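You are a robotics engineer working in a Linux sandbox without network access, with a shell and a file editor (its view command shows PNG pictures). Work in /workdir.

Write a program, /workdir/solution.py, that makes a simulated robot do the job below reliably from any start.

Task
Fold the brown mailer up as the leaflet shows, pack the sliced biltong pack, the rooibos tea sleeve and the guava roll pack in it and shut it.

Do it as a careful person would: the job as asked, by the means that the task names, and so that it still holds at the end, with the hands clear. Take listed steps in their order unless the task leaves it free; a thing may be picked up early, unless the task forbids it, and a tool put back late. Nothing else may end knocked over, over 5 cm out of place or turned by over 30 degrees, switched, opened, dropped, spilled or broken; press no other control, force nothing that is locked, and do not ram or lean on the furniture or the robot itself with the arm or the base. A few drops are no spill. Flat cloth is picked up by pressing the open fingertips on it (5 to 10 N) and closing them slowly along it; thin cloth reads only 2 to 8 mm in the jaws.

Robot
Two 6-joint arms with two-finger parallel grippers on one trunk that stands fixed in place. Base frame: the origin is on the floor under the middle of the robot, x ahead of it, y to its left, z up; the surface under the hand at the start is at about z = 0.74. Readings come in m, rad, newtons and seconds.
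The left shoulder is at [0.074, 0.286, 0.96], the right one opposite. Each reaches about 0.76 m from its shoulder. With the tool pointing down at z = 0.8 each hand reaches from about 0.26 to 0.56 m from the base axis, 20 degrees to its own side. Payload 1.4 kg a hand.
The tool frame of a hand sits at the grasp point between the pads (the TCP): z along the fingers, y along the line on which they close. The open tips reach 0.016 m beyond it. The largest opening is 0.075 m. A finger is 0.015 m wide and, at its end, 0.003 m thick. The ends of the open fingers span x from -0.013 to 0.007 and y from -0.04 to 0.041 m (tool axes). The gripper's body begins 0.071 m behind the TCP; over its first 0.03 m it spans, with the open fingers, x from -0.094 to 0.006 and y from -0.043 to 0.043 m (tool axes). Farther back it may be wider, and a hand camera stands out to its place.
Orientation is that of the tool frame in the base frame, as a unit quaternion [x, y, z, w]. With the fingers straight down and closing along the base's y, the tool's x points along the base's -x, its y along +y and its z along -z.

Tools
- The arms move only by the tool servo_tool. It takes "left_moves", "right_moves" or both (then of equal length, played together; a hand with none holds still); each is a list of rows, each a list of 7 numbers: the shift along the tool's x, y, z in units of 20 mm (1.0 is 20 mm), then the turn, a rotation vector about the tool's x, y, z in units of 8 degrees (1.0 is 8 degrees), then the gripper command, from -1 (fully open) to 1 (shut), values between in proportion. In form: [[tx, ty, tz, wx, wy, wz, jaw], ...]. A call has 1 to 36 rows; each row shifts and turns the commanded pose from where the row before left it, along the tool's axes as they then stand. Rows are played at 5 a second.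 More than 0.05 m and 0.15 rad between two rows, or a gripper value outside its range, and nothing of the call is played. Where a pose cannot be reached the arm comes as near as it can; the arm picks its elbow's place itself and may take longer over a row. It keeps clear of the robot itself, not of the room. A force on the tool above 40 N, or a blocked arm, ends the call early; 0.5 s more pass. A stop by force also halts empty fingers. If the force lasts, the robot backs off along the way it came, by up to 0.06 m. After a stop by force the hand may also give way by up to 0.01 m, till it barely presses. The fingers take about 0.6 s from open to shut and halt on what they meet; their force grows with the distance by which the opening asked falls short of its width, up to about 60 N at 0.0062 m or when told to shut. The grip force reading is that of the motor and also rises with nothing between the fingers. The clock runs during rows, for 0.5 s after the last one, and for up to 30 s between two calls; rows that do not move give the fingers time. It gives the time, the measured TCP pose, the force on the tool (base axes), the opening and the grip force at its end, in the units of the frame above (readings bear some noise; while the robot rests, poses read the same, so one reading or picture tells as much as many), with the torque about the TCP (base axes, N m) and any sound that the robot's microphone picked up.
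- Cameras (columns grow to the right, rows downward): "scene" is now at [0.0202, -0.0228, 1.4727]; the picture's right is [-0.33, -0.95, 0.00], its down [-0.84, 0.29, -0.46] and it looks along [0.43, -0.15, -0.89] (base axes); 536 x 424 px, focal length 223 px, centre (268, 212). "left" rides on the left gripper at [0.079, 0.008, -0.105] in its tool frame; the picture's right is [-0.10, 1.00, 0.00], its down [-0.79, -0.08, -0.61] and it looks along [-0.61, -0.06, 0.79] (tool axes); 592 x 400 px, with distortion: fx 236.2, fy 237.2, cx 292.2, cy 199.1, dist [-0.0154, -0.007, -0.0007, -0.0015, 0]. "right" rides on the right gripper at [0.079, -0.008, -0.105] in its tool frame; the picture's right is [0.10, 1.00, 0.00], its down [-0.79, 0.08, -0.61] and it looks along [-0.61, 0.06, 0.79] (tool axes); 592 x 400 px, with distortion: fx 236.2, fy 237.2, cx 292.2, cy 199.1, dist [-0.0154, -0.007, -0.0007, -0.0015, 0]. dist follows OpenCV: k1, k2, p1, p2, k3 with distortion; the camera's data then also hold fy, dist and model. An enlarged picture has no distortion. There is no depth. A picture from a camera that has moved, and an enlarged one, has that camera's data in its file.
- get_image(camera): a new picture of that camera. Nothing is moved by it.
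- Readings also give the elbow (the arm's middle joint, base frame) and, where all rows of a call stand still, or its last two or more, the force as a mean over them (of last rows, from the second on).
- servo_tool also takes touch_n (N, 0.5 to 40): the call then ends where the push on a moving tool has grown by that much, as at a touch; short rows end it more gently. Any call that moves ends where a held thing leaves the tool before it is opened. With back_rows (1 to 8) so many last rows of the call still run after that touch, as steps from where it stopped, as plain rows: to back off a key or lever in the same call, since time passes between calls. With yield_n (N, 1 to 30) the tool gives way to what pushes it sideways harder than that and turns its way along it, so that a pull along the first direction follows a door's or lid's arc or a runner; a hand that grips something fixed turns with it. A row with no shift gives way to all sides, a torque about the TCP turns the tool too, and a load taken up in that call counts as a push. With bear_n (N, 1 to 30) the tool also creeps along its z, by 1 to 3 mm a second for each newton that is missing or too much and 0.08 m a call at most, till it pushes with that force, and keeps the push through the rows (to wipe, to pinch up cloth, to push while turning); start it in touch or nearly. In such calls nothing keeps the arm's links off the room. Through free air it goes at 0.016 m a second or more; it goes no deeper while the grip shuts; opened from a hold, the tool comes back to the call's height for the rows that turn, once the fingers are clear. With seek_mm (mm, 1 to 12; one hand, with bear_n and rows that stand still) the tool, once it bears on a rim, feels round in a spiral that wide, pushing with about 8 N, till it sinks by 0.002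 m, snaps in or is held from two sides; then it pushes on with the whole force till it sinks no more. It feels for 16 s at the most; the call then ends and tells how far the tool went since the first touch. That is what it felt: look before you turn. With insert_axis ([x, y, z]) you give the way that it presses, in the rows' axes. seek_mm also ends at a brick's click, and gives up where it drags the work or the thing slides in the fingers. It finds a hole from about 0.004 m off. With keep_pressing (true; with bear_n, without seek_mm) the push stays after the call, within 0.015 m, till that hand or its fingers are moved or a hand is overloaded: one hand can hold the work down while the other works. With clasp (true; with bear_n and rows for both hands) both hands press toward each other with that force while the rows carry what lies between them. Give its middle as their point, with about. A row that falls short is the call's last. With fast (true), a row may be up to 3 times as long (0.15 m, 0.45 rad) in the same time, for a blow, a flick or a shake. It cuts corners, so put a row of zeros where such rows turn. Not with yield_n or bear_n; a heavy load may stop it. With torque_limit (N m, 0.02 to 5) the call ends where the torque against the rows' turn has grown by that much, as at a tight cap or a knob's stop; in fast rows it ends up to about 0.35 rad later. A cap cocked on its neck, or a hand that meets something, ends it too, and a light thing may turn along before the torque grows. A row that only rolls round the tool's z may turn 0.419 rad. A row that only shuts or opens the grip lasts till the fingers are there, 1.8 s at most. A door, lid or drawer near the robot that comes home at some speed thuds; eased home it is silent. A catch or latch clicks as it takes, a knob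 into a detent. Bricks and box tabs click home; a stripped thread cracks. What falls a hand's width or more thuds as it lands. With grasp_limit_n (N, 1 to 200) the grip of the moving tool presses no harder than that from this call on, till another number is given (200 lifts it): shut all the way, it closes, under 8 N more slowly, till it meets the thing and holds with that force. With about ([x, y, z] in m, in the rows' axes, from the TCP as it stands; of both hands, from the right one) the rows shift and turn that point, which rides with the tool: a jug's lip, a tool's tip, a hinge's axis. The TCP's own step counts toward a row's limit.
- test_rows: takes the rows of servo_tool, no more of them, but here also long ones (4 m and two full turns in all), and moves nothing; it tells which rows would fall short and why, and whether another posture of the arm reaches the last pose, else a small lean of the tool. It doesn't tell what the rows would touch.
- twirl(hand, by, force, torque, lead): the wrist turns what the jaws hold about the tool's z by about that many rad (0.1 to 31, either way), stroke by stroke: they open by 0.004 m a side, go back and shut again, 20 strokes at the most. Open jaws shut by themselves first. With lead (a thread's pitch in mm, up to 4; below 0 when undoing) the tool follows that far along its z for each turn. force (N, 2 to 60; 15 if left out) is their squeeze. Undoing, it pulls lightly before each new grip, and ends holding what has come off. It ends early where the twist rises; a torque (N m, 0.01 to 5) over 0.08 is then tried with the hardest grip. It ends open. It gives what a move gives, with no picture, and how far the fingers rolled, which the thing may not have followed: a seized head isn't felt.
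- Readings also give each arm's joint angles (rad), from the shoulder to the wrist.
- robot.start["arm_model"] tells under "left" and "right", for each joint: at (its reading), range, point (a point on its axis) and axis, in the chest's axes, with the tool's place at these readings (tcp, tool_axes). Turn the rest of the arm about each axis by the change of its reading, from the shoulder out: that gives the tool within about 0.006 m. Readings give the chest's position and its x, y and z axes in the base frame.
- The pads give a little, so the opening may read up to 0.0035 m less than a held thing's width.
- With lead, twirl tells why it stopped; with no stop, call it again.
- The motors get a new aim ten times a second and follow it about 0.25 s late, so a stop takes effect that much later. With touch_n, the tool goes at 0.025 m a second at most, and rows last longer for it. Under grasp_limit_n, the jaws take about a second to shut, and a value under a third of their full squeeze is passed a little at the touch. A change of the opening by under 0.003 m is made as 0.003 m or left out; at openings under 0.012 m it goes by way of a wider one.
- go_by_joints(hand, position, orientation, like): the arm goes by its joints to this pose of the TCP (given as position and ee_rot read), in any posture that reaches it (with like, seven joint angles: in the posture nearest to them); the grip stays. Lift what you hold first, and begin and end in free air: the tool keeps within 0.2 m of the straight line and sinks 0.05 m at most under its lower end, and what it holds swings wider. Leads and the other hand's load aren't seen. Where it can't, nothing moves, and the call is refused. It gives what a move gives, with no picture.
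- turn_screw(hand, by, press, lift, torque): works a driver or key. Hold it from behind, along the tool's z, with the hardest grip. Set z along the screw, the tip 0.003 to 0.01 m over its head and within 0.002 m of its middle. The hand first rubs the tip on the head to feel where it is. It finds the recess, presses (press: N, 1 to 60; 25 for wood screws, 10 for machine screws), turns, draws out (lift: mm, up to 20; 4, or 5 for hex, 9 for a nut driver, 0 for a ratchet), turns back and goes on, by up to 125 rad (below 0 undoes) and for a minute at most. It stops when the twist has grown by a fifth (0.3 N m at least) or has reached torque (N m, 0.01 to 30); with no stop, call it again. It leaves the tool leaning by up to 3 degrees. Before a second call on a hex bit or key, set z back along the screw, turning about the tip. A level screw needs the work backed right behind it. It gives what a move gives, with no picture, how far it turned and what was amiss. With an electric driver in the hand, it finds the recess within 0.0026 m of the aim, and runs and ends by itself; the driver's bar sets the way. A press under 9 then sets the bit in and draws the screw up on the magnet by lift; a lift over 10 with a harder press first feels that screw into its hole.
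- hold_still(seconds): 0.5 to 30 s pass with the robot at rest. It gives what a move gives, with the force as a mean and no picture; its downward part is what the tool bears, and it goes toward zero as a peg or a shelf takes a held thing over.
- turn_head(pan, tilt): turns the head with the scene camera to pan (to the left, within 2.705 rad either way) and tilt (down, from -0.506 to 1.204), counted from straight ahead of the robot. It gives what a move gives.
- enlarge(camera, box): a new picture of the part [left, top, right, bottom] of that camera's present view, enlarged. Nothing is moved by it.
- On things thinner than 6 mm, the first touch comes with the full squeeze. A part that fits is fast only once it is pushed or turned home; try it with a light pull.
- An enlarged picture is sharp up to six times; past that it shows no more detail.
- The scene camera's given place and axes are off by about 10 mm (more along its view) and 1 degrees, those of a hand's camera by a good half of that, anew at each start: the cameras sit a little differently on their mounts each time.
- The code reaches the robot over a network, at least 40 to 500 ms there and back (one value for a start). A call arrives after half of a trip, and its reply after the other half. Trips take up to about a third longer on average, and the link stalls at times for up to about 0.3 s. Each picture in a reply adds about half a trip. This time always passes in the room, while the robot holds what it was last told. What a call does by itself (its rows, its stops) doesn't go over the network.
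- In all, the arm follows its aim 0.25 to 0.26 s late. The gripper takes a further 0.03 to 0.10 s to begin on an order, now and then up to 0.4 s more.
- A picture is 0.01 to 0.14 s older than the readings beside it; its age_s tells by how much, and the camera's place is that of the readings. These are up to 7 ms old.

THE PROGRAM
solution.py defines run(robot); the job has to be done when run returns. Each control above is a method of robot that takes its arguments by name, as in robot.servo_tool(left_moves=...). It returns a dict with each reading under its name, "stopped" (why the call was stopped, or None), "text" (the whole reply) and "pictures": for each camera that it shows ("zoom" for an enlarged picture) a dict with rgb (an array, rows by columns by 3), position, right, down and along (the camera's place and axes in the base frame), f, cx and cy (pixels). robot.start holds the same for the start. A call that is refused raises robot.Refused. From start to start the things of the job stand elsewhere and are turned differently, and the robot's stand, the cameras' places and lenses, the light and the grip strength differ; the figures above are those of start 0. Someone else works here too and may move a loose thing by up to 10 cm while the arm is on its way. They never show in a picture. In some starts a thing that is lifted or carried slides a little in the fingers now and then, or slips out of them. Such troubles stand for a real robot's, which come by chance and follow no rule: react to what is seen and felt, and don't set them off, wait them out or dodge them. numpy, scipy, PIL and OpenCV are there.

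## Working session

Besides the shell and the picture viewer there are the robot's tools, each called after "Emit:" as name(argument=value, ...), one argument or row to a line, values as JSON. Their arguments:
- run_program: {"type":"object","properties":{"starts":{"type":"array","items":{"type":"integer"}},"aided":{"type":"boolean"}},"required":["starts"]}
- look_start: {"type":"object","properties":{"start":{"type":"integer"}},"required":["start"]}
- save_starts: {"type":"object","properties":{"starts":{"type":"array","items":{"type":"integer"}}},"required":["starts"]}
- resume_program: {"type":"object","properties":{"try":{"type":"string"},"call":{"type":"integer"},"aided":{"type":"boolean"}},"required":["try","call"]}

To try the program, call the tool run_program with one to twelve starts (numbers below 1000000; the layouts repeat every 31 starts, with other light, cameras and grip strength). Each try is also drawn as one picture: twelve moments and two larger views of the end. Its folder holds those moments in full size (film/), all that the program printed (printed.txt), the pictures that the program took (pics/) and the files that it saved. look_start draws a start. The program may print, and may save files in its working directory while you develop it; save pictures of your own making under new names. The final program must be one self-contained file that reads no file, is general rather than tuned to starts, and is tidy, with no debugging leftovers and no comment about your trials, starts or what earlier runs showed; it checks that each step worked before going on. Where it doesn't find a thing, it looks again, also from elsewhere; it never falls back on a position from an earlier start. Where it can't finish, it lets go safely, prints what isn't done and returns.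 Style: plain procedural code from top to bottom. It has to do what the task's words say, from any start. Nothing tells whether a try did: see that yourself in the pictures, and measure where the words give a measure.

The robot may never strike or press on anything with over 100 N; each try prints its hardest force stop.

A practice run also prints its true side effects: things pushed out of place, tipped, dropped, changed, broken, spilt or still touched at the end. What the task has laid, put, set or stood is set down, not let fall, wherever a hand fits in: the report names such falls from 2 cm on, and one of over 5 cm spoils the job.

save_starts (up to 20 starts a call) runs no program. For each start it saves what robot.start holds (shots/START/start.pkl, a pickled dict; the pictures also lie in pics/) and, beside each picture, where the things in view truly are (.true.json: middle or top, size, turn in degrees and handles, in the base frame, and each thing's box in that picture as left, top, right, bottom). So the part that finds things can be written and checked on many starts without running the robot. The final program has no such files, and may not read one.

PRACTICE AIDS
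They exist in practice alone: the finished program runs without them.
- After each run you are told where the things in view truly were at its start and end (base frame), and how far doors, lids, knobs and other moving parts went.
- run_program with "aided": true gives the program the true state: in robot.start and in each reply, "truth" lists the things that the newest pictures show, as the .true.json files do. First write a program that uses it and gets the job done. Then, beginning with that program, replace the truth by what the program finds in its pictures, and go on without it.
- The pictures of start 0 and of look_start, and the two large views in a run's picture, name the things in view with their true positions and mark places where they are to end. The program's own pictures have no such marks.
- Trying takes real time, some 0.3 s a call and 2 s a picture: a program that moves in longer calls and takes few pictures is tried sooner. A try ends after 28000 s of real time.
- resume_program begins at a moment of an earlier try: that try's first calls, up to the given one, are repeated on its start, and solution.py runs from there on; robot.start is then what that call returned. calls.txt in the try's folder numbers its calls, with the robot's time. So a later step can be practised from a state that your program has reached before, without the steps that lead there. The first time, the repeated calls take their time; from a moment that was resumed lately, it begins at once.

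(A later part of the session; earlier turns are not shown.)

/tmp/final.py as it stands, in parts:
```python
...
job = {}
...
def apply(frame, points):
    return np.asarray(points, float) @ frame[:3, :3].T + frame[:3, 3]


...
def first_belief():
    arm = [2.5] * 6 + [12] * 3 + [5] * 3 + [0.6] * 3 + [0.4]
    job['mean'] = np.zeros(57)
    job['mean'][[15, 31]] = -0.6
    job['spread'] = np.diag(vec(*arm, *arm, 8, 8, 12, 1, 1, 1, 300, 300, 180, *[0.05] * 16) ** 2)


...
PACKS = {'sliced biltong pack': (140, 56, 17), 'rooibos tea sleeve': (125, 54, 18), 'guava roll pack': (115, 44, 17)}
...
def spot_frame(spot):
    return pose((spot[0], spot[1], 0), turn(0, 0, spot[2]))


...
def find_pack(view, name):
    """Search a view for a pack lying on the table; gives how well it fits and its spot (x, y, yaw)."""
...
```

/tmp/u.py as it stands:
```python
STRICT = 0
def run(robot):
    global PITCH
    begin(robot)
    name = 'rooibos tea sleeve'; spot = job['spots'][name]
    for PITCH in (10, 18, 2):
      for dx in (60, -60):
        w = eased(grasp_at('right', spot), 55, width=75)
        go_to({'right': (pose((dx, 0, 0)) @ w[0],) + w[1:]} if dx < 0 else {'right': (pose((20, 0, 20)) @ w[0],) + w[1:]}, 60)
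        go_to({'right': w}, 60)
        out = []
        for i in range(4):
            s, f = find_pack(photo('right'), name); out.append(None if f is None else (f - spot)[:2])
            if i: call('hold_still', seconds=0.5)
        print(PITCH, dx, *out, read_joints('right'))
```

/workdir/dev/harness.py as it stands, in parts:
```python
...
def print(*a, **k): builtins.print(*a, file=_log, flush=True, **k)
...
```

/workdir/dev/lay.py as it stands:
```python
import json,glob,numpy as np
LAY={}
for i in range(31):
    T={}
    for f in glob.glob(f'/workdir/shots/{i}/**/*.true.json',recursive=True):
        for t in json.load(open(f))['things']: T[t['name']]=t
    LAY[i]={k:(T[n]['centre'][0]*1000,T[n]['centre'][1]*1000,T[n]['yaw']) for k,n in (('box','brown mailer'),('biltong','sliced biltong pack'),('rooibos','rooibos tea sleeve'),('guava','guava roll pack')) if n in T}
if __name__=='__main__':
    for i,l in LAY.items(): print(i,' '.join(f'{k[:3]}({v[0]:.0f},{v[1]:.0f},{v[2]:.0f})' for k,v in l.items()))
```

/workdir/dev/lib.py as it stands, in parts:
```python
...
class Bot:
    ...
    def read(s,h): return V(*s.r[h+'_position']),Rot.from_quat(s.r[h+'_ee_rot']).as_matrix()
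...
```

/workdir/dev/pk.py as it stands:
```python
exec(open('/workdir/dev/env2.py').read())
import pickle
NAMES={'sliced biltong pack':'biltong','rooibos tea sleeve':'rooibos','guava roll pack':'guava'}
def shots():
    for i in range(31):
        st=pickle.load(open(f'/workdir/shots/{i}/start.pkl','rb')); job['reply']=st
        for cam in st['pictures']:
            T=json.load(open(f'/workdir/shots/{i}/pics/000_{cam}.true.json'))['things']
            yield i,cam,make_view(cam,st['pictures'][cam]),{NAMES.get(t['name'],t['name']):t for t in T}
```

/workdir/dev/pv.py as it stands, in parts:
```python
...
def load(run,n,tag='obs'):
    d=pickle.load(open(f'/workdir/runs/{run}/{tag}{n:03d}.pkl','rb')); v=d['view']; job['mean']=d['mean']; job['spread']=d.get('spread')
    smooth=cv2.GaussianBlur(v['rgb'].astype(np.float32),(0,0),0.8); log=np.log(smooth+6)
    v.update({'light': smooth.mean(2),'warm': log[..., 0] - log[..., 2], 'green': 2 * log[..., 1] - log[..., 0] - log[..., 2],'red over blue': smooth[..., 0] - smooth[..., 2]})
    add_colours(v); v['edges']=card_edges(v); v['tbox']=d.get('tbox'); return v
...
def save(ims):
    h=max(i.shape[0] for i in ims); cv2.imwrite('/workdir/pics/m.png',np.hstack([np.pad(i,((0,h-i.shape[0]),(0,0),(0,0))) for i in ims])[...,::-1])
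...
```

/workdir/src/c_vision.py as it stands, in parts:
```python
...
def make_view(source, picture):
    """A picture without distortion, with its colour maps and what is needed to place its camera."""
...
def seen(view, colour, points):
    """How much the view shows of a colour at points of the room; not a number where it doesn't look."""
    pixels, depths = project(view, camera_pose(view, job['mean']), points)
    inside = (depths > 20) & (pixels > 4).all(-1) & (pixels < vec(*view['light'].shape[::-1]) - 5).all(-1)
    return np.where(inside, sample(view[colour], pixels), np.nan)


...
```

```bash
cd /workdir && cat dev/b.sh; cat dev/full.py; cat dev/strip.py | head -60; ls dev; awk '{print $1,$2,$4}' runs/106_start233/calls.txt | sed -n '50,130p' | tr '\n' ';'; ls runs/106_start233/pics | grep png | tr '\n' ' '
```

```text
#!/bin/bash
# b.sh [-s RUN:CALL]... files... : build solution.py from src + harness + files; states are picked by their clock
cd /workdir; cat $(LC_ALL=C ls src/[a-y]*_*.py) dev/harness.py > solution.py; echo "STATES={}" >> solution.py
while [ "$1" = "-s" ]; do R=${2%:*}; N=${2#*:}; shift 2
  t=$(grep -a "== checkpoint $N " runs/$R/log.txt | sed 's/.*t=//' | tail -1)
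  echo "STATES[$t]='$(base64 -w0 runs/$R/state$(printf %03d $N).pkl)'" >> solution.py
done
cat "$@" >> solution.py
python -m py_compile solution.py
STRICT = 0
def run(robot):
    begin(robot); job.setdefault('held', None); job.setdefault('spots', {})
    try:
        for i in range(job.get('stage', 0), len(STEPS)):
            STEPS[i][1](); job['stage'] = i + 1; checkpoint(STEPS[i][1].__name__)
            if STEPS[i][1].__name__ == globals().get('UNTIL'): break
        else: print('ALL DONE')
    except GiveUp as e: print('GIVE UP', e); T('gave up'); stand_down()
    T('end'); PK()
"""build the final solution.py: src without the debugging calls"""
import ast, glob, re, sys
src = ''.join(open(f).read() for f in sorted(glob.glob('/workdir/src/[a-y]*_*.py'), key=lambda f: f.encode()))
DEBUG = {'D', 'T', 'SH', 'PK', 'ERR'}
lines = src.split('\n'); cuts = []
for node in ast.walk(ast.parse(src)):
    if isinstance(node, ast.Expr) and isinstance(node.value, ast.Call) and getattr(node.value.func, 'id', '') in DEBUG:
        assert node.lineno == node.end_lineno; cuts.append((node.lineno - 1, node.col_offset, node.end_col_offset, ''))
    if isinstance(node, ast.Call) and getattr(node.func, 'id', '') == 'keep':
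        cuts.append((node.lineno - 1, node.col_offset, node.end_col_offset, ast.get_source_segment(src, node.args[0])))
for i, a, b, new in sorted(cuts, reverse=True): lines[i] = lines[i][:a] + new + lines[i][b:]
out = []
for i, l in enumerate(lines):
    if any(c[0] == i for c in cuts):
        l = re.sub(r'[;\s]+$', '', l)
        if not l.strip(): continue
    out.append(l)
text = '\n'.join(out).replace('except job[\'robot\'].Refused as refusal:', 'except job[\'robot\'].Refused:')
text = re.sub(r"\n *view\['fit'\] = .*", '', text)
ast.parse(text); open(sys.argv[1] if len(sys.argv) > 1 else '/workdir/solution.py', 'w').write(text)
print(len(out), 'lines;', 'long:', [i + 1 for i, l in enumerate(text.split('\n')) if len(l) > 125], 'semi:', [i + 1 for i, l in enumerate(text.split('\n')) if '; ' in l and '"""' not in l and '#' not in l])
L.py
a1.py
a2.py
a3.py
a4.py
a5.py
b.sh
build.sh
cal.pkl
cal1.py
cal2.py
cal3.py
col.py
coll.py
dry.py
e1.py
e10.py
e11.py
e12.py
e2.py
e3.py
e4.py
e5.py
e6.py
e7.py
e8.py
e9.py
e_fold_bars.py
e_fold_v2.py
env.py
env2.py
f.sh
f1.py
f2.py
final_v1.py
full.py
g1.py
g2.py
g3.py
g4.py
g5.py
h1.py
h2.py
h3.py
h4.py
h5.py
h6.py
h7.py
h8.py
h9.py
harness.py
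k1.py
k2.py
k3.py
k4.py
k5.py
k6.py
k7.py
k8.py
kin0.py
lay.py
lg.sh
lib.py
log.sh
m1.py
mont.py
pk.py
pk2.py
pk3.py
pk4.py
pk5.py
pv.py
raw.sh
rect.py
sf.sh
sim.py
src_c10
src_c9
strip.py
sum.py
t1.py
top.py
vis.py
50 67.1 servo_tool;51 69.0 servo_tool;52 70.5 hold_still;53 70.6 get_image;54 72.9 servo_tool;55 74.4 hold_still;56 74.5 get_image;57 76.4 go_by_joints;58 77.9 servo_tool;59 78.8 go_by_joints;60 81.0 servo_tool;61 82.7 servo_tool;62 83.7 go_by_joints;63 86.0 servo_tool;64 87.5 hold_still;65 87.7 get_image;66 90.1 servo_tool;67 90.3 enlarge;68 92.0 hold_still;69 92.2 get_image;70 92.6 enlarge;71 94.3 hold_still;72 94.5 get_image;73 97.4 servo_tool;74 98.9 hold_still;75 99.1 get_image;76 101.5 servo_tool;77 103.1 hold_still;78 103.3 get_image;79 105.1 servo_tool;80 106.6 hold_still;81 106.8 get_image;82 109.1 servo_tool;83 110.6 hold_still;84 110.8 get_image;85 112.4 servo_tool;86 113.9 hold_still;87 114.1 get_image;88 116.7 servo_tool;89 118.1 servo_tool;90 121.5 servo_tool;91 124.0 servo_tool;92 125.5 hold_still;93 125.7 get_image;94 128.5 servo_tool;95 130.0 hold_still;96 130.2 get_image;97 132.3 go_by_joints;98 133.7 servo_tool;99 134.6 go_by_joints;100 136.6 servo_tool;101 138.3 servo_tool;102 139.2 go_by_joints;103 141.6 servo_tool;104 143.0 hold_still;105 143.2 get_image;106 145.6 servo_tool;107 145.8 enlarge;108 147.5 hold_still;109 147.7 get_image;110 148.2 enlarge;111 149.8 hold_still;112 150.1 get_image;113 153.1 servo_tool;114 154.0 go_by_joints;115 154.9 go_by_joints;116 156.3 servo_tool;117 157.8 hold_still;118 158.1 get_image;119 159.2 go_by_joints;120 161.3 servo_tool;121 162.8 hold_still;122 163.0 get_image;123 164.7 servo_tool;124 166.2 hold_still;125 166.4 get_image;126 167.9 servo_tool;127 168.1 enlarge;128 169.8 hold_still;129 170.0 get_image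;130 170.5 enlarge;000_left.png 000_right.png 000_scene.png 004_scene.png 007_left.png 010_right.png 013_left.png 016_right.png 019_left.png 022_right.png 025_left.png 028_right.png 031_left.png 034_right.png 037_left.png 040_right.png 042_scene.png 043_scene.png 045_zoom.png 047_left.png 048_zoom.png 051_right.png 055_right.png 063_right.png 067_right.png 079_right.png 081_zoom.png 083_left.png 084_zoom.png 087_right.png 091_right.png 094_left.png 098_left.png 101_right.png 105_left.png 113_left.png 116_right.png 128_right.png 130_zoom.png 132_left.png 133_zoom.png 136_right.png 143_right.png 147_left.png 151_right.png 154_zoom.png 156_left.png 157_zoom.png 159_right.png 162_zoom.png 165_left.png 166_zoom.png 168_right.png 171_zoom.png 173_left.png 174_zoom.png 176_right.png 180_zoom.png 182_left.png 183_zoom.png 185_right.png 190_right.png 193_zoom.png 195_left.png 196_zoom.png 198_right.png 201_zoom.png 204_left.png 205_zoom.png 207_right.png 210_zoom.png 212_left.png 213_zoom.png 215_right.png 219_zoom.png 221_left.png 222_zoom.png 224_right.png 228_right.png 231_zoom.png 234_left.png 235_zoom.png 237_right.png 240_zoom.png 242_left.png 243_zoom.png 245_right.png 248_zoom.png 251_left.png 252_zoom.png 254_right.png 257_zoom.png 259_left.png 260_zoom.png 262_right.png 266_right.png 270_zoom.png 272_left.png 273_zoom.png 275_right.png 278_zoom.png 280_left.png 281_zoom.png 283_right.png 287_zoom.png 289_left.png 290_zoom.png 292_right.png 295_zoom.png 297_left.png 298_zoom.png 300_right.png 305_right.png 308_zoom.png 310_left.png 311_zoom.png 313_right.png 316_zoom.png 318_left.png 319_zoom.png 321_right.png 325_zoom.png 327_left.png 328_zoom.png 330_right.png 333_zoom.png 335_left.png 336_zoom.png 338_right.png 342_right.png 346_zoom.png 348_left.png 349_zoom.png 351_right.png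 354_zoom.png 356_left.png 357_zoom.png 359_right.png 362_zoom.png 364_left.png 365_zoom.png 368_right.png 371_zoom.png 373_left.png 374_zoom.png 376_right.png 
```

```bash
cd /workdir && cat dev/mont.py; cat dev/pk5.py; cat dev/harness.py | head -80; python - <<'E'
from PIL import Image
import glob
names=['055_right','063_right','067_right','079_right','084_zoom','087_right','091_right','101_right','116_right']
ims=[Image.open(f'runs/106_start233/pics/{n}.png').convert('RGB').resize((444,300)) for n in names]
M=Image.new('RGB',(444*3,900))
for i,m in enumerate(ims): M.paste(m,(444*(i%3),300*(i//3)))
M.save('pics/m.png')
E
```

```text
import sys,glob
from PIL import Image, ImageDraw
# mont.py run cols scale idx...
run=sorted(glob.glob(f'/workdir/runs/{sys.argv[1]}*'))[-1]; cols=int(sys.argv[2]); sc=float(sys.argv[3])
fs=sorted(glob.glob(run+'/pics/*.png'))
if len(sys.argv)>4:
    sel=[]
    for a in sys.argv[4:]:
        if '-' in a:
            lo,hi=a.split('-'); sel+=[f for f in fs if int(lo)<=int(f.split('/')[-1].split('_')[0])<=int(hi)]
        else: sel+=[f for f in fs if int(f.split('/')[-1].split('_')[0])==int(a)]
    fs=sel
ims=[Image.open(f).convert('RGB') for f in fs]
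w=int(max(i.width for i in ims)*sc); h=int(max(i.height for i in ims)*sc)
M=Image.new('RGB',(w*cols,h*((len(ims)+cols-1)//cols)))
for k,(f,i) in enumerate(zip(fs,ims)):
    i=i.resize((int(i.width*sc),int(i.height*sc)),Image.LANCZOS); ImageDraw.Draw(i).text((3,3),f.split('/')[-1][:-4],fill=(255,255,0))
    M.paste(i,(k%cols*w,k//cols*h))
M.save('/workdir/pics/m.png'); print(M.size,len(ims))
exec(open('/workdir/dev/pk.py').read())
exec(open('/workdir/dev/lay.py').read().split("if __name__")[0])
first_belief(); ims=[]
def draw(v,names):
    im=v['rgb'].copy(); bl=np.dstack([v['blue']*255]*3).astype(np.uint8)
    for n in names:
        sc,sp=find_pack(v,n)
        if sp is not None:
            print(n,round(sc,2),sp,side_scores(v,n,sp[None],9)[0]*10)
            L,W,H=PACKS[n]; px=project(v,camera_pose(v,job['mean']),apply(spot_frame(sp),[(a*L/2,b*W/2,H) for a,b in ((1,1),(1,-1),(-1,-1),(-1,1))]))[0]
            for i_ in (im,bl): cv2.polylines(i_,[px.round().astype(np.int32)],True,(0,255,0),1)
    ims.append(np.vstack([cv2.resize(x,(400,316),interpolation=cv2.INTER_AREA) for x in (im,bl)]))
st=pickle.load(open('/workdir/shots/4/start.pkl','rb')); job['reply']=st; draw(make_view('scene',st['pictures']['scene']),list(PACKS)[:1])
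for s,j in ((12,6),(16,6)):
    f=sorted(glob.glob(f'/workdir/runs/065_start{s}/pk*.pkl'))[j]; D=pickle.load(open(f,'rb')); job['mean']=D['mean']; draw(load_view(D),list(PACKS)[1:])
Image.fromarray(np.hstack(ims)).save('pics/m.png')


# ======== development harness
import builtins, pickle, os, sys
np.set_printoptions(precision=1, suppress=True, linewidth=220)
_log = open('log.txt', 'w')
def print(*a, **k): builtins.print(*a, file=_log, flush=True, **k)
D = print
_call, _observe, _move, _make_view = call, observe, move, make_view
TRACK = []
TN = {'front wall': 'front', 'back wall': 'back', 'lid': 'lid', 'tuck flap': 'flap'}
for _h in HANDS: TN.update({f'{_h} {a}': f'{_h} {b}' for a, b in (('outer wall', 'outer'), ('wall top', 'top'), ('inner wall', 'inner'), ('front ear',) * 2, ('back ear',) * 2, ('lid wing', 'wing'))})
def true_box(things=None):
    T = {t['name']: t for t in (things or job.get('truth', []))}; box = job.setdefault('tbox', {k: 0. for k in BOX_KEYS}); m = T.get('brown mailer')
    for n, k in TN.items():
        if 'brown mailer ' + n in T: box[k] = T['brown mailer ' + n]['now']
    if m:
        box.update(x=m['centre'][0] * 1000, y=m['centre'][1] * 1000, yaw=m['yaw']); job['ttilt'] = (m['tilt'], round(m['centre'][2] * 1000 - 741))
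        A = [(0, 0)]; B = [m['centre'][:2]]
        for n, k in TN.items():
            t = T.get('brown mailer ' + n)
            if t and 'pivot' in t and PANELS[k][0] == 'floor': A.append(PANELS[k][1]); B.append(t['pivot'][:2])
        if len(A) > 3:
            A = np.array(A) @ [1, 1j]; B = np.array(B) @ [1000, 1000j]; e = ((B - B.mean()) * (A - A.mean()).conj()).sum(); box['yaw'] = np.degrees(np.angle(e))
    return dict(box)
def call(name, **k):
    r = _call(name, **k); job['n'] = job.get('n', 0) + 1
    if 'truth' in r: job['truth'] = r['truth']; true_box()
    if name == 'servo_tool':
        extra = [l for l in r['text'].split('\n') if l and not l.startswith(('left_', 'right_', 'clock', 'chest', 'head', 'stops so', 'stopped in')) and ('joints allow' not in l or 'reach' in l)]
        if r['stopped'] or extra: print(f'  ![{job["n"]}]', r['stopped'], extra)
    return r
def move(ways, *a, **k):
    for h, w in ways.items():
        m = min(joints_for(h, p[0])[1] for p in w)
        if m < 1.5: print(f'  IK [{job.get("n",0)+1}]', h, round(m, 1), min((joints_for(h, p[0]) for p in w), key=lambda t: t[1])[0])
    ok = _move(ways, *a, **k)
    for h in ways: TRACK.append((job['n'], h, job[h]['q'], job[h]['aim'], job[h]['drag'], job[h]['sent'], job[h]['push'], read_joints(h), job['reply'][h + '_contact_force'], job['reply'][h + '_moment']))
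    return ok
def overlay(view, camera, box, scale=1):
    im = cv2.resize(view['rgb'], None, fx=scale, fy=scale, interpolation=cv2.INTER_CUBIC)
    for u, v in view['edges'][0]: cv2.circle(im, (int((u + .5) * scale), int((v + .5) * scale)), 0, (0, 255, 0), -1)
    for u, v in silhouette(view, camera, box)[2]: cv2.circle(im, (int((u + .5) * scale), int((v + .5) * scale)), 0 if scale < 1.5 else 1, (255, 0, 0), -1)
    return im
def observe(view, *a, **k):
    pickle.dump({'view': {n: view[n] for n in ('source', 'rgb', 'lens', 'given', 'q') if n in view}, 'mean': job['mean'], 'spread': job['spread'], 'tbox': dict(job.get('tbox', {}))}, open(f'obs{job["n"]:03d}.pkl', 'wb'))
    ok = _observe(view, *a, **k); c, b, hits, ch, sd = view['fit']
    print(f'  obs[{job["n"]}] {view["source"][0]} {"ok" if ok else "BAD"} {hits}/{len(view["edges"][0])} cam{ch[:6]} box{ch[6:9]}', ' '.join(f'{short(n)}={b[n]:.0f}' for n, s in zip(CREASES, sd[9:]) if s > 1.5))
    cv2.imwrite(f'obs{job["n"]:03d}.jpg', overlay(view, c, b)[..., ::-1])
    return ok
def short(n): return n if ' ' not in n else n[0].upper() + ''.join(w[0] for w in n.split()[1:])
def T(tag='', hands=()):
    b = true_box(); o = f'[{job.get("n")}] {tag} ({b["x"]:.0f},{b["y"]:.0f},{b["yaw"]:.1f})' + (f' tilt{job["ttilt"]}' if job.get('ttilt', (0, 0))[0] else '') + ' ' + ' '.join(f'{short(n)}={b[n]:.0f}' for n in CREASES if abs(b[n]) >= 1.5)
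    F = np.linalg.inv(box_frame(b if b['x'] else the_box()))
    for h in hands:
        o += f' | {h[0]} tip{apply(F @ hand_pose(h), (0, 0, 16))} e{F[:3, :3] @ (hand_pose(h) - true_pose(h, job[h]["q"]))[:3, 3]} F{F[:3, :3] @ vec(*job["reply"][h + "_contact_force"])} w{read_width(h):.1f}'
    print(o); return b
def use_truth(place=True, creases=True):
    b = true_box()
    if place: expect({k: b[k] for k in ('x', 'y')}, 0.4); expect({'yaw': b['yaw']}, 0.2)
    if creases: expect({k: b[k] for k in CREASES}, 0.2)
def checkpoint(tag=''):
    pickle.dump({k: v for k, v in job.items() if k not in ('robot', 'reply')}, open(f'state{job["n"]:03d}.pkl', 'wb')); print(f'== checkpoint {job["n"]} {tag} t={job["reply"]["clock"]:.0f}')
def begin(robot):
    job.clear(); job.update(robot=robot, reply=robot.start, n=0, astray=set(), clicks=0)
    if globals().get('STATES'):
        extra = 'left_position' not in robot.start
        if extra: job['reply'] = robot.hold_still(seconds=0.5)
        import base64; job.update(pickle.loads(base64.b64decode(STATES[min(STATES, key=lambda t: abs(t + extra - job['reply']['clock']))]))); job['n'] += extra; job.setdefault('obstacles', []); job.setdefault('place', {'x': 400, 'y': 15, 'yaw': -90})
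        return True
    job['truth'] = robot.start.get('truth', []); first_belief()
    for h in HANDS: take_over(h)
    return False
def zoom(point=None, half=70):
    b = the_box(); c = job['scene']; p = vec(b['x'], b['y'], 40) if point is None else apply(box_frame(b), point)
    (u, v), _ = project(c, c['given'], p); hh = half * 424 / 536; u = np.clip(u, half, 536 - half); v = np.clip(v, hh, 424 - hh)
    return call('enlarge', camera='scene', box=[int(u - half), int(v - hh), int(u + half), int(v + hh)])['pictures']['zoom']
def SH(*a, **k): pass
def stepwise():
    """play every multi-waypoint move one waypoint at a time, with a report"""
```

View /workdir/pics/m.png

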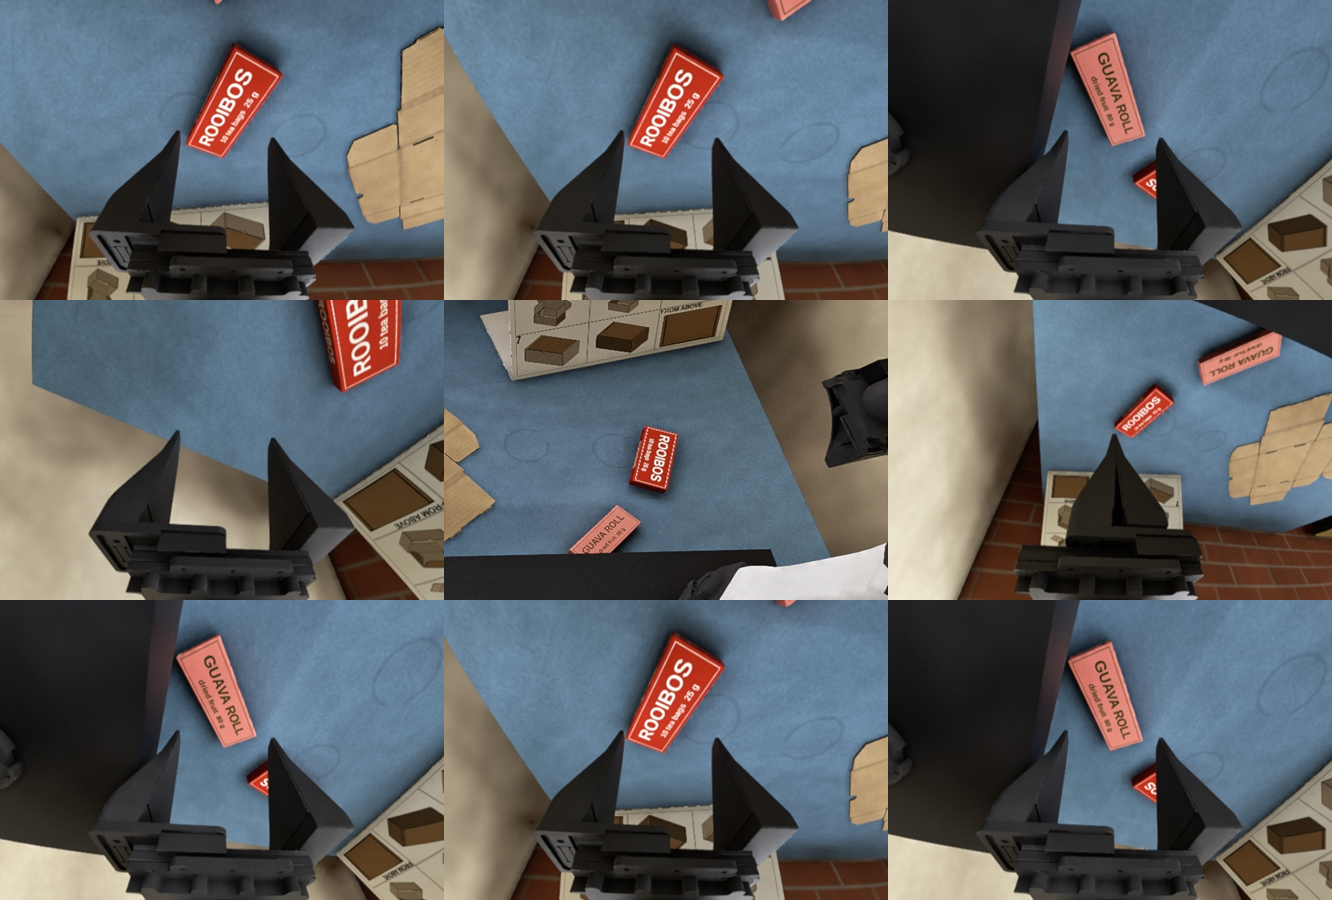

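```bash
cd /workdir && (echo "UNTIL='clear_work_place'"; cat dev/full.py) > /tmp/u.py && dev/b.sh /tmp/u.py && cat dev/pk.py; sed -n '/^def make_view/,/^def seen/p' src/c_vision.py; sed -n '/^def colour_maps/,/^def /p' src/c_vision.py; sed -n 1,60p src/c_vision.py
```

```text
exec(open('/workdir/dev/env2.py').read())
import pickle
NAMES={'sliced biltong pack':'biltong','rooibos tea sleeve':'rooibos','guava roll pack':'guava'}
def shots():
    for i in range(31):
        st=pickle.load(open(f'/workdir/shots/{i}/start.pkl','rb')); job['reply']=st
        for cam in st['pictures']:
            T=json.load(open(f'/workdir/shots/{i}/pics/000_{cam}.true.json'))['things']
            yield i,cam,make_view(cam,st['pictures'][cam]),{NAMES.get(t['name'],t['name']):t for t in T}
def make_view(source, picture):
    """A picture without distortion, with its colour maps and what is needed to place its camera."""
    rgb = np.ascontiguousarray(picture['rgb'])
    lens = np.array([[picture['f'], 0, picture['cx'] - 0.5],
                     [0, picture.get('fy', picture['f']), picture['cy'] - 0.5], [0, 0, 1]])
    if 'dist' in picture:
        rgb = cv2.undistort(rgb, lens, np.array(picture['dist'], float))
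    smooth = cv2.GaussianBlur(rgb.astype(np.float32), (0, 0), 0.8)
    log = np.log(smooth + 6)
    view = {'source': source, 'rgb': rgb, 'lens': lens, 'light': smooth.mean(2),
            'warm': log[..., 0] - log[..., 2], 'green': 2 * log[..., 1] - log[..., 0] - log[..., 2],
            'red over blue': smooth[..., 0] - smooth[..., 2],
            'given': pose(room_point(picture['position']), camera_axes(picture))}
    if source != 'scene':
        view['q'] = read_joints(source)
    add_colours(view)
    view['edges'] = card_edges(view)
    return view


def photo(source):
    """A new view; a hand is first given time to stop swinging."""
    if source != 'scene':
        call('hold_still', seconds=0.8)
    return make_view(source, call('get_image', camera=source)['pictures'][source])


def close_up(points):
    """An enlarged picture of the part of the scene that holds these points."""
    scene = job['scene']
    size = vec(*scene['light'].shape[::-1])
    pixels = project(scene, scene['given'], np.array(points, float))[0]
    half = size / 2 * np.clip((np.ptp(pixels, axis=0) / size).max(), 0.2, 0.99)
    middle = np.clip((pixels.min(0) + pixels.max(0)) / 2, half, size - half)
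    box = np.r_[middle - half, middle + half].round().astype(int).tolist()
    return make_view('scene', call('enlarge', camera='scene', box=box)['pictures']['zoom'])


def project(view, camera, points):
    local = (points - camera[:3, 3]) @ camera[:3, :3] @ view['lens'].T
    return local[..., :2] / np.maximum(local[..., 2:], 1), local[..., 2]


def sample(image, pixels):
    values = map_coordinates(image, pixels.reshape(-1, 2).T[::-1], order=1, mode='nearest')
    return values.reshape(pixels.shape[:-1])


def seen(view, colour, points):


# ---------------------------------------------------------------- seeing

def camera_axes(picture):
    u, _, v = np.linalg.svd(np.c_[picture['right'], picture['down'], picture['along']])
    return u @ v


def mount(hand):
    """The pose that a hand's camera is said to have in the tool's frame."""
    s = -SIDE[hand]
    axes = camera_axes({'right': (-0.099 * s, 0.995, 0.0), 'down': (-0.785, -0.078 * s, -0.614),
                        'along': (-0.611, -0.061 * s, 0.789)})
    return pose((79, 8 * s, -105), axes)


def camera_pose(view, mean):
    if view['source'] == 'scene':
        return nudged(view['given'], mean[PART['scene']])
    hand = view['source']
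    return true_pose(hand, view['q'], mean) @ nudged(mount(hand), mean[PART[hand]][9:15])


def make_view(source, picture):
    """A picture without distortion, with its colour maps and what is needed to place its camera."""
    rgb = np.ascontiguousarray(picture['rgb'])
    lens = np.array([[picture['f'], 0, picture['cx'] - 0.5],
                     [0, picture.get('fy', picture['f']), picture['cy'] - 0.5], [0, 0, 1]])
    if 'dist' in picture:
        rgb = cv2.undistort(rgb, lens, np.array(picture['dist'], float))
    smooth = cv2.GaussianBlur(rgb.astype(np.float32), (0, 0), 0.8)
    log = np.log(smooth + 6)
    view = {'source': source, 'rgb': rgb, 'lens': lens, 'light': smooth.mean(2),
            'warm': log[..., 0] - log[..., 2], 'green': 2 * log[..., 1] - log[..., 0] - log[..., 2],
            'red over blue': smooth[..., 0] - smooth[..., 2],
            'given': pose(room_point(picture['position']), camera_axes(picture))}
    if source != 'scene':
        view['q'] = read_joints(source)
    add_colours(view)
    view['edges'] = card_edges(view)
    return view


def photo(source):
    """A new view; a hand is first given time to stop swinging."""
    if source != 'scene':
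        call('hold_still', seconds=0.8)
    return make_view(source, call('get_image', camera=source)['pictures'][source])


def close_up(points):
    """An enlarged picture of the part of the scene that holds these points."""
    scene = job['scene']
    size = vec(*scene['light'].shape[::-1])
    pixels = project(scene, scene['given'], np.array(points, float))[0]
    half = size / 2 * np.clip((np.ptp(pixels, axis=0) / size).max(), 0.2, 0.99)
    middle = np.clip((pixels.min(0) + pixels.max(0)) / 2, half, size - half)
    box = np.r_[middle - half, middle + half].round().astype(int).tolist()
    return make_view('scene', call('enlarge', camera='scene', box=box)['pictures']['zoom'])
```

Emit:
run_program(
  starts=[233],
  aided=true,
)

```text
start 233: the program ran to its end; ended at 193 s after 139 calls; force stops 0; side effects: none; picture: runs/107_start233/film.png
truly, at the start (base frame, m): brown mailer middle [0.444, 0.093, 0.741], turned 41.0 degrees; sliced biltong pack middle [0.295, 0.449, 0.748], turned 49.0 degrees; brown mailer inside top [0.442, 0.096, 0.743], turned 41.0 degrees; rooibos tea sleeve middle [0.365, -0.279, 0.749], turned 158.0 degrees; guava roll pack middle [0.215, -0.27, 0.748], turned -47.0 degrees; brown mailer left lid wing middle [0.227, 0.163, 0.741], turned to 0.0 degrees (shut 90.0, open 0.0); brown mailer lid middle [0.317, 0.241, 0.741], turned to -0.0 degrees (shut 90.0, open 0.0); brown mailer left back ear middle [0.284, 0.083, 0.741], turned to 0.0 degrees (shut 90.0, open 0.0); brown mailer back wall middle [0.38, 0.168, 0.741], turned to -0.0 degrees (shut 90.0, open 0.0); brown mailer left inner wall middle [0.278, -0.05, 0.741], turned to 0.0 degrees (shut 90.0, open 0.0); brown mailer tuck flap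 middle [0.257, 0.311, 0.741], turned to -0.0 degrees (shut 90.0, open 0.0); brown mailer left wall top middle [0.308, -0.024, 0.741], turned to 0.0 degrees (shut 90.0, open 0.0); brown mailer left outer wall middle [0.338, 0.002, 0.741], turned to 0.0 degrees (shut 90.0, open 0.0); brown mailer left front ear middle [0.41, -0.063, 0.741], turned to -0.0 degrees (shut 90.0, open 0.0); brown mailer right lid wing middle [0.408, 0.318, 0.741], turned to 0.0 degrees (shut 90.0, open 0.0); brown mailer right back ear middle [0.478, 0.25, 0.741], turned to 0.0 degrees (shut 90.0, open 0.0)
truly, at the end (base frame, m): brown mailer middle [0.449, 0.086, 0.741], turned 38.0 degrees; sliced biltong pack middle [0.325, 0.448, 0.748], turned 49.0 degrees; brown mailer inside top [0.447, 0.089, 0.743], turned 38.0 degrees; rooibos tea sleeve middle [0.392, -0.404, 0.749], turned 179.0 degrees; guava roll pack middle [0.319, -0.51, 0.748], turned -48.0 degrees; brown mailer tuck flap middle [0.271, 0.31, 0.741], turned to 0.0 degrees (shut 90.0, open 0.0); brown mailer right lid wing middle [0.422, 0.312, 0.742], turned to 0.0 degrees (shut 90.0, open 0.0); brown mailer lid middle [0.328, 0.238, 0.742], turned to -0.0 degrees (shut 90.0, open 0.0); brown mailer right back ear middle [0.489, 0.241, 0.742], turned to 0.0 degrees (shut 90.0, open 0.0); brown mailer back wall middle [0.388, 0.162, 0.742], turned to 0.0 degrees (shut 90.0, open 0.0); brown mailer left lid wing middle [0.235, 0.164, 0.742], turned to 0.0 degrees (shut 90.0, open 0.0); leaflet middle [0.698, -0.351, 0.873], turned -77.0 degrees; brown mailer left front ear middle [0.41, -0.069, 0.742], turned to 0.0 degrees (shut 90.0, open 0.0); brown mailer left inner wall middle [0.278, -0.051, 0.742], turned to -0.0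 degrees (shut 90.0, open 0.0); brown mailer left back ear middle [0.289, 0.082, 0.742], turned to 0.0 degrees (shut 90.0, open 0.0); brown mailer right outer wall middle [0.559, 0.173, 0.742], turned to 0.0 degrees (shut 90.0, open 0.0)
truly, parts that move: brown mailer left lid wing turns from 90 (shut) to 0 (open) degrees: 0 at the start, 0 to 0 on the way, 0 at the end; brown mailer lid turns from 90 (shut) to 0 (open) degrees: -0 at the start, -0 to -0 on the way, -0 at the end; brown mailer left back ear turns from 90 (shut) to 0 (open) degrees: 0 at the start, 0 to 0 on the way, 0 at the end; brown mailer back wall turns from 90 (shut) to 0 (open) degrees: -0 at the start, -0 to -0 on the way, 0 at the end; brown mailer left inner wall turns from 90 (shut) to 0 (open) degrees: 0 at the start, 0 to 0 on the way, -0 at the end; brown mailer tuck flap turns from 90 (shut) to 0 (open) degrees: -0 at the start, -0 to -0 on the way, 0 at the end; brown mailer left wall top turns from 90 (shut) to 0 (open) degrees: 0 at the start, 0 to 0 on the way, -0 at the end; brown mailer left outer wall turns from 90 (shut) to 0 (open) degrees: 0 at the start, 0 to 0 on the way, 0 at the end
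```

```bash
cd /workdir && cp dev/final_v1.py solution.py; grep -av "obs\[" runs/107_start233/log.txt | cut -c1-250; sed -n '/^def add_colours/,/^def card_edges/p' src/c_vision.py; ls runs/107_start233 | tr '\n' ' '; sed -n '/^def keep/,/^def /p' dev/harness.py; sed -n '/^def PK/,/^def /p' dev/harness.py
```

```text
   find_box (np.float32(0.8070441), np.int64(450), np.int64(96), 40)
  calibrated 12 0.00011007972283952396
  ERR cal [-2.8  5.7  0.3] 
[36] start (444,93,41.0) 
== checkpoint 36 get_ready t=43
  places 382 [10, 10, 0]
survey {'sliced ': (np.float64(0.98), array([287.7, 449.7,  49.9])), 'rooibos': (np.float64(1.0), array([ 359.7, -276.9,  158.9])), 'guava r': (np.float64(0.88), array([ 214.6, -270.2,  133.3]))}
  look_down rooibos 0.98 [ 364.4 -271.9  158.7] [ 4.6  5.  -0.2]
  slide rooibos [ 364.4 -271.9  158.7] [ 360.  -370.   158.7] 180 16.4
  look_down rooibos 0.95 [ 364.2 -370.4  159. ] [ 4.2 -0.4  0.2]
  ![54] None ["right hand out of reach, approached as far as the arm can: row 6 (row 6: the arm would meet the robot's body; short by 0.005 m and 0.035 rad)"]
  look_down guava r 0.95 [ 213.6 -263.7  133.6] [-1.   6.5  0.3]
  ![58] None ["right hand out of reach, approached as far as the arm can: row 1 (row 1: the arm would meet the robot's body; short by 0.014 m and 0.052 rad)"]
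  ![60] None ["right hand out of reach, approached as far as the arm can: row 2 (row 2: the arm would meet the robot's body; short by 0.006 m and 0.0 rad)"]
  slide guava r [ 213.6 -263.7  133.6] [ 320.  -500.   133.6] 105 22.1
  look_down guava r 0 None None
survey {'guava r': (np.float64(0.88), array([ 214. , -267.9,  133.7]))}
  look_down guava r 0.96 [ 213.8 -263.8  133.9] [-0.2  4.1  0.2]
  look_down sliced  0.98 [283.8 451.5  49.6] [-3.9  1.8 -0.3]
  look_down rooibos 0.94 [ 363.5 -371.9  158.5] [-0.7 -1.5 -0.4]
  look_down sliced  0.98 [283.7 451.1  49.3] [-0.1 -0.5 -0.2]
  slide sliced  [283.7 451.1  49.3] [310.  450.   49.3] 255 16.1
  look_down sliced  0.83 [315.1 451.1  48.4] [ 5.1  1.1 -0.9]
  ![91] None ["right hand out of reach, approached as far as the arm can: row 6 (row 6: the arm would meet the robot's body; short by 0.005 m and 0.035 rad)"]
  look_down guava r 0.95 [ 213.8 -263.7  133.9] [0.  0.1 0. ]
  ![95] None ["right hand out of reach, approached as far as the arm can: row 1 (row 1: the arm would meet the robot's body; short by 0.018 m and 0.052 rad)"]
  ![97] None ["right hand out of reach, approached as far as the arm can: row 6 (row 6: the arm would meet the robot's body; short by 0.007 m and 0.0 rad)"]
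  slide guava r [ 213.8 -263.7  133.9] [ 320.  -510.   133.9] 105 20.8
  look_down guava r 0 None None
survey {'guava r': (np.float64(0.89), array([ 214.9, -269.7,  133.5]))}
  look_down guava r 0.95 [ 214.7 -264.8  133.9] [-0.2  4.8  0.4]
  look_down sliced  0.82 [315.1 451.2  48.6] [-0.1  0.1  0.2]
  look_down rooibos 0.92 [ 363.6 -372.   158.4] [ 0.1 -0.1 -0.1]
  ![119] None ["right hand out of reach, approached as far as the arm can: row 6 (row 6: the arm would meet the robot's body; short by 0.004 m and 0.035 rad)"]
  look_down guava r 0.95 [ 214.3 -264.4  133.9] [-0.4  0.4 -0. ]
  ![123] None ["right hand out of reach, approached as far as the arm can: row 1 (row 1: the arm would meet the robot's body; short by 0.018 m and 0.035 rad)"]
  ![125] None ["right hand out of reach, approached as far as the arm can: row 6 (row 6: the arm would meet the robot's body; short by 0.005 m and 0.0 rad)"]
  slide guava r [ 214.3 -264.4  133.9] [ 320.  -510.   133.9] 105 17.9
  look_down guava r 0.97 [ 322.7 -501.6  134. ] [2.7 8.4 0.1]
  look_down sliced  0.82 [315.3 451.1  48.9] [ 0.2 -0.   0.2]
  look_down rooibos 0.84 [ 393.7 -394.7    0.2] [  30.1  -22.7 -158.3]
  look_down rooibos 0.92 [ 393.8 -397.1   -0.3] [ 0.1 -2.4 -0.5]
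      sli[125.2 361.6   8. ] 11/0 roo[-346.6 -351.     9. ] -39/0 gua[-469.4 -389.6    8. ] -86/0
== checkpoint 139 clear_work_place t=192
[139] end (449,86,38.0) 
      sli[125.2 361.6   8. ] 11/0 roo[-346.6 -351.     9. ] -39/0 gua[-469.4 -389.6    8. ] -86/0
def add_colours(view):
    """Maps from 0 to 1 of the colours that tell the things apart, judged against the blue table."""
    maps = np.array([view['warm'], view['green'], view['light'], view['red over blue']])
    table = (view['warm'] < -0.15) & (maps[3] < min(-12, 0.45 * np.percentile(maps[3], 2)))
    usual = np.median(maps[:, table], axis=1) if table.sum() > 500 else (-0.42, 0.09, 110, -45)
    warm, green, light = maps[0] - usual[0], maps[1] - usual[1], maps[2] / usual[2]
    view['blue'] = ramp(maps[0] / usual[0], 0.3, 0.6) * ramp(maps[3] / usual[3], 0.22, 0.42)
    view['card'] = ramp(green, -0.13, -0.05) * np.maximum(ramp(warm, 0.45, 0.55) * ramp(light, 0.4, 0.6),
                                                          ramp(warm, 0.85, 1.0) * ramp(light, 0.12, 0.25))
    view['pale'] = (1 - view['blue']) * ramp(light, 0.8, 1.0)
    view['redness'] = warm - green
    view['red'] = np.maximum(ramp(view['redness'], 1.5, 1.8), ramp(warm, 0.45, 0.6) * ramp(green, -0.07, -0.17))
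    view['black'] = ramp(light, 0.75, 0.5) * (1 - view['blue']) * ramp(view['redness'], 1.8, 1.5)


def card_edges(view):
calls.txt film film.png log.txt obs004.jpg obs004.pkl obs007.jpg obs007.pkl obs009.jpg obs009.pkl obs012.jpg obs012.pkl obs014.jpg obs014.pkl obs017.jpg obs017.pkl obs019.jpg obs019.pkl obs022.jpg obs022.pkl obs024.jpg obs024.pkl obs027.jpg obs027.pkl obs029.jpg obs029.pkl obs032.jpg obs032.pkl obs034.jpg obs034.pkl pics pk047.pkl pk053.pkl pk056.pkl pk065.pkl pk075.pkl pk078.pkl pk081.pkl pk084.pkl pk090.pkl pk093.pkl pk102.pkl pk112.pkl pk115.pkl pk118.pkl pk121.pkl pk130.pkl pk133.pkl pk136.pkl pk139.pkl printed.txt solution.py state036.pkl state139.pkl def keep(view, tag):
    pickle.dump({'view': {n: view[n] for n in ('source', 'rgb', 'lens', 'given', 'q') if n in view}, 'mean': job['mean'], 'truth': job.get('truth')}, open(f'{tag}{job["n"]:03d}.pkl', 'wb')); return view
def ERR(tag=''):
def PK():
    F = np.linalg.inv(box_frame(true_box()))
    print('     ', ' '.join(f"{t['name'][:3]}{apply(F, room_point(t['centre']))} {wrap(t['yaw'] - true_box()['yaw'], 180):.0f}/{t.get('tilt', 0):.0f}" for t in job.get('truth', []) if t['name'] in PACKS))

_ERR = ERR
def ERR(tag=''):
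```

```bash
cd /workdir && cat dev/env2.py; cat runs/106_start233/pics/151_right.json; cat > dev/pk6.py <<'E'
exec(open('/workdir/dev/pk.py').read())
import sys
first_belief()
def pic_view(f):
    P=json.load(open(f[:-4]+'.json')); P['rgb']=np.array(Image.open(f).convert('RGB'))
    v=make_view('scene',P); return v
_ll=looks_like
def measures(view,name,spot):
    length, width, height = PACKS[name]
    top = apply(spot_frame(spot), [(x * length, y * width, height) for x in np.linspace(-0.4, 0.4, 33) for y in np.linspace(-0.33, 0.33, 11)])
    top = top[seen(view, 'red', top) > 0.5]
    if len(top)<5: return None
    r = seen(view, 'redness', top)
    return len(top), np.percentile(r,(15,45,85)).round(2).tolist(), round(-np.corrcoef(r, seen(view, 'light', top))[0, 1],2)
if __name__=='__main__':
  job['mean'][:]=0
  for f in sorted(glob.glob(sys.argv[1]+'/pics/*.png')):
    n=int(f.split('/')[-1][:3])
    if not int(sys.argv[2])<=n<=int(sys.argv[3]) or 'left' in f: continue
    v=pic_view(f); o=f.split('/')[-1]
    for name in list(PACKS)[1:]:
        sc,sp=find_pack(v,name)
        o+=f' | {name[:5]} {sc:.2f}'+('' if sp is None else f' {sp.round()} {measures(v,name,sp)}')
    print(o)
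E
python dev/pk6.py runs/106_start233 44 200
```

```text
import os,glob,json
_d=os.getcwd(); os.chdir('/tmp')
for _f in sorted(glob.glob('/workdir/src/[a-y]*_*.py'))+['/workdir/dev/harness.py']: exec(compile(open(_f).read(),_f,'exec'))
os.chdir(_d); print=builtins.print
from PIL import Image
def load_view(d):
    v=d['view']; K=v['lens']; r=job.get('reply')
    pic={'rgb':v['rgb'],'f':K[0,0],'fy':K[1,1],'cx':K[0,2]+.5,'cy':K[1,2]+.5,'position':(0,0,0),'right':(1,0,0),'down':(0,1,0),'along':(0,0,1)}
    w=make_view('scene',pic); w.update(v); return w
{"position": [0.1788, -0.206, 0.9425], "right": [0.9191, 0.3901, 0.0548], "down": [0.2803, -0.7455, 0.6047], "along": [0.2767, -0.5404, -0.7946], "f": 236.2, "cx": 292.2, "cy": 199.1, "fy": 237.2, "dist": [-0.0154, -0.007, -0.0007, -0.0015, 0], "model": "radial", "age_s": 0.039}045_zoom.png | rooib 0.00 | guava 0.08 [345. 698. 153.] (228, [1.11, 2.61, 2.92], np.float64(0.29))
048_zoom.png | rooib 0.97 [ 383. -277.  159.] (342, [0.85, 1.65, 2.98], np.float64(0.96)) | guava 0.51 [ 234. -271.  133.] (357, [1.33, 1.36, 1.41], np.float64(0.31))
051_right.png | rooib 0.85 [ 371. -273.  161.] (363, [1.09, 1.61, 2.28], np.float64(0.96)) | guava 0.88 [ 221. -276.  135.] (357, [1.27, 1.32, 1.35], np.float64(-0.69))
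055_right.png | rooib 0.97 [ 371. -268.  160.] (334, [1.06, 1.96, 2.93], np.float64(0.97)) | guava 0.00
063_right.png | rooib 0.92 [ 372. -372.  159.] (326, [1.07, 2.04, 2.93], np.float64(0.97)) | guava 0.00
067_right.png | rooib 0.00 | guava 0.94 [ 223. -269.  134.] (350, [1.35, 1.42, 1.51], np.float64(-0.5))
079_right.png | rooib 0.35 [ 372. -388.  162.] (204, [1.01, 2.54, 2.96], np.float64(0.96)) | guava 0.00
081_zoom.png | rooib 0.00 | guava 0.04 [302. 697.   8.] (304, [2.42, 2.58, 2.88], np.float64(0.82))
084_zoom.png | rooib 0.95 [ 385. -378.  159.] (349, [0.82, 1.64, 3.03], np.float64(0.96)) | guava 0.53 [ 234. -271.  133.] (357, [1.33, 1.36, 1.41], np.float64(0.3))
087_right.png | rooib 0.76 [ 374. -372.  161.] (363, [1.03, 1.55, 2.53], np.float64(0.98)) | guava 0.88 [ 221. -275.  135.] (356, [1.28, 1.32, 1.36], np.float64(-0.63))
091_right.png | rooib 0.00 | guava 0.97 [ 223. -269.  134.] (350, [1.34, 1.42, 1.51], np.float64(-0.47))
101_right.png | rooib 0.92 [ 372. -374.  159.] (332, [1.04, 2.12, 2.95], np.float64(0.97)) | guava 0.00
116_right.png | rooib 0.00 | guava 0.96 [ 223. -268.  134.] (351, [1.35, 1.42, 1.51], np.float64(-0.42))
128_right.png | rooib 0.00 | guava 0.00
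130_zoom.png | rooib 0.00 | guava 0.17 [340. 696. 151.] (207, [2.35, 2.62, 2.91], np.float64(0.18))
133_zoom.png | rooib 0.94 [ 385. -378.  159.] (347, [0.81, 1.62, 3.02], np.float64(0.96)) | guava 0.52 [ 234. -271.  133.] (357, [1.33, 1.36, 1.41], np.float64(0.25))
136_right.png | rooib 0.78 [ 382. -375.  160.] (358, [0.97, 1.51, 2.49], np.float64(0.98)) | guava 0.87 [ 221. -274.  135.] (356, [1.28, 1.33, 1.36], np.float64(-0.67))
143_right.png | rooib 0.00 | guava 0.94 [ 223. -269.  134.] (350, [1.35, 1.42, 1.5], np.float64(-0.54))
151_right.png | rooib 0.00 | guava 0.94 [ 223. -269.  134.] (349, [1.34, 1.42, 1.5], np.float64(-0.49))
154_zoom.png | rooib 0.00 | guava 0.00
157_zoom.png | rooib 0.45 [ 389. -378.  158.] (255, [0.86, 1.47, 2.99], np.float64(0.86)) | guava 0.51 [ 233. -271.  133.] (303, [1.33, 1.38, 1.47], np.float64(-0.41))
159_right.png | rooib 0.00 | guava 0.94 [ 223. -269.  134.] (350, [1.34, 1.42, 1.5], np.float64(-0.48))
162_zoom.png | rooib 0.00 | guava 0.00
166_zoom.png | rooib 0.45 [ 389. -378.  158.] (256, [0.86, 1.5, 2.98], np.float64(0.86)) | guava 0.51 [ 233. -271.  133.] (302, [1.32, 1.38, 1.47], np.float64(-0.43))
168_right.png | rooib 0.00 | guava 0.94 [ 223. -269.  134.] (350, [1.34, 1.42, 1.49], np.float64(-0.49))
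171_zoom.png | rooib 0.00 | guava 0.00
174_zoom.png | rooib 0.45 [ 389. -378.  158.] (256, [0.85, 1.5, 2.97], np.float64(0.86)) | guava 0.48 [ 234. -271.  133.] (303, [1.33, 1.38, 1.47], np.float64(-0.42))
176_right.png | rooib 0.00 | guava 0.95 [ 223. -269.  134.] (348, [1.36, 1.43, 1.51], np.float64(-0.47))
180_zoom.png | rooib 0.00 | guava 0.00
183_zoom.png | rooib 0.45 [ 389. -378.  157.] (259, [0.86, 1.47, 3.0], np.float64(0.85)) | guava 0.49 [ 234. -271.  133.] (301, [1.33, 1.39, 1.47], np.float64(-0.4))
185_right.png | rooib 0.00 | guava 0.94 [ 223. -269.  134.] (349, [1.33, 1.41, 1.49], np.float64(-0.47))
190_right.png | rooib 0.00 | guava 0.94 [ 223. -269.  134.] (351, [1.34, 1.42, 1.5], np.float64(-0.5))
193_zoom.png | rooib 0.00 | guava 0.00
196_zoom.png | rooib 0.47 [ 388. -378.  157.] (260, [0.87, 1.42, 2.96], np.float64(0.85)) | guava 0.56 [ 233. -272.  132.] (303, [1.32, 1.39, 1.46], np.float64(-0.33))
198_right.png | rooib 0.00 | guava 0.94 [ 223. -269.  134.] (348, [1.34, 1.42, 1.5], np.float64(-0.47))
```

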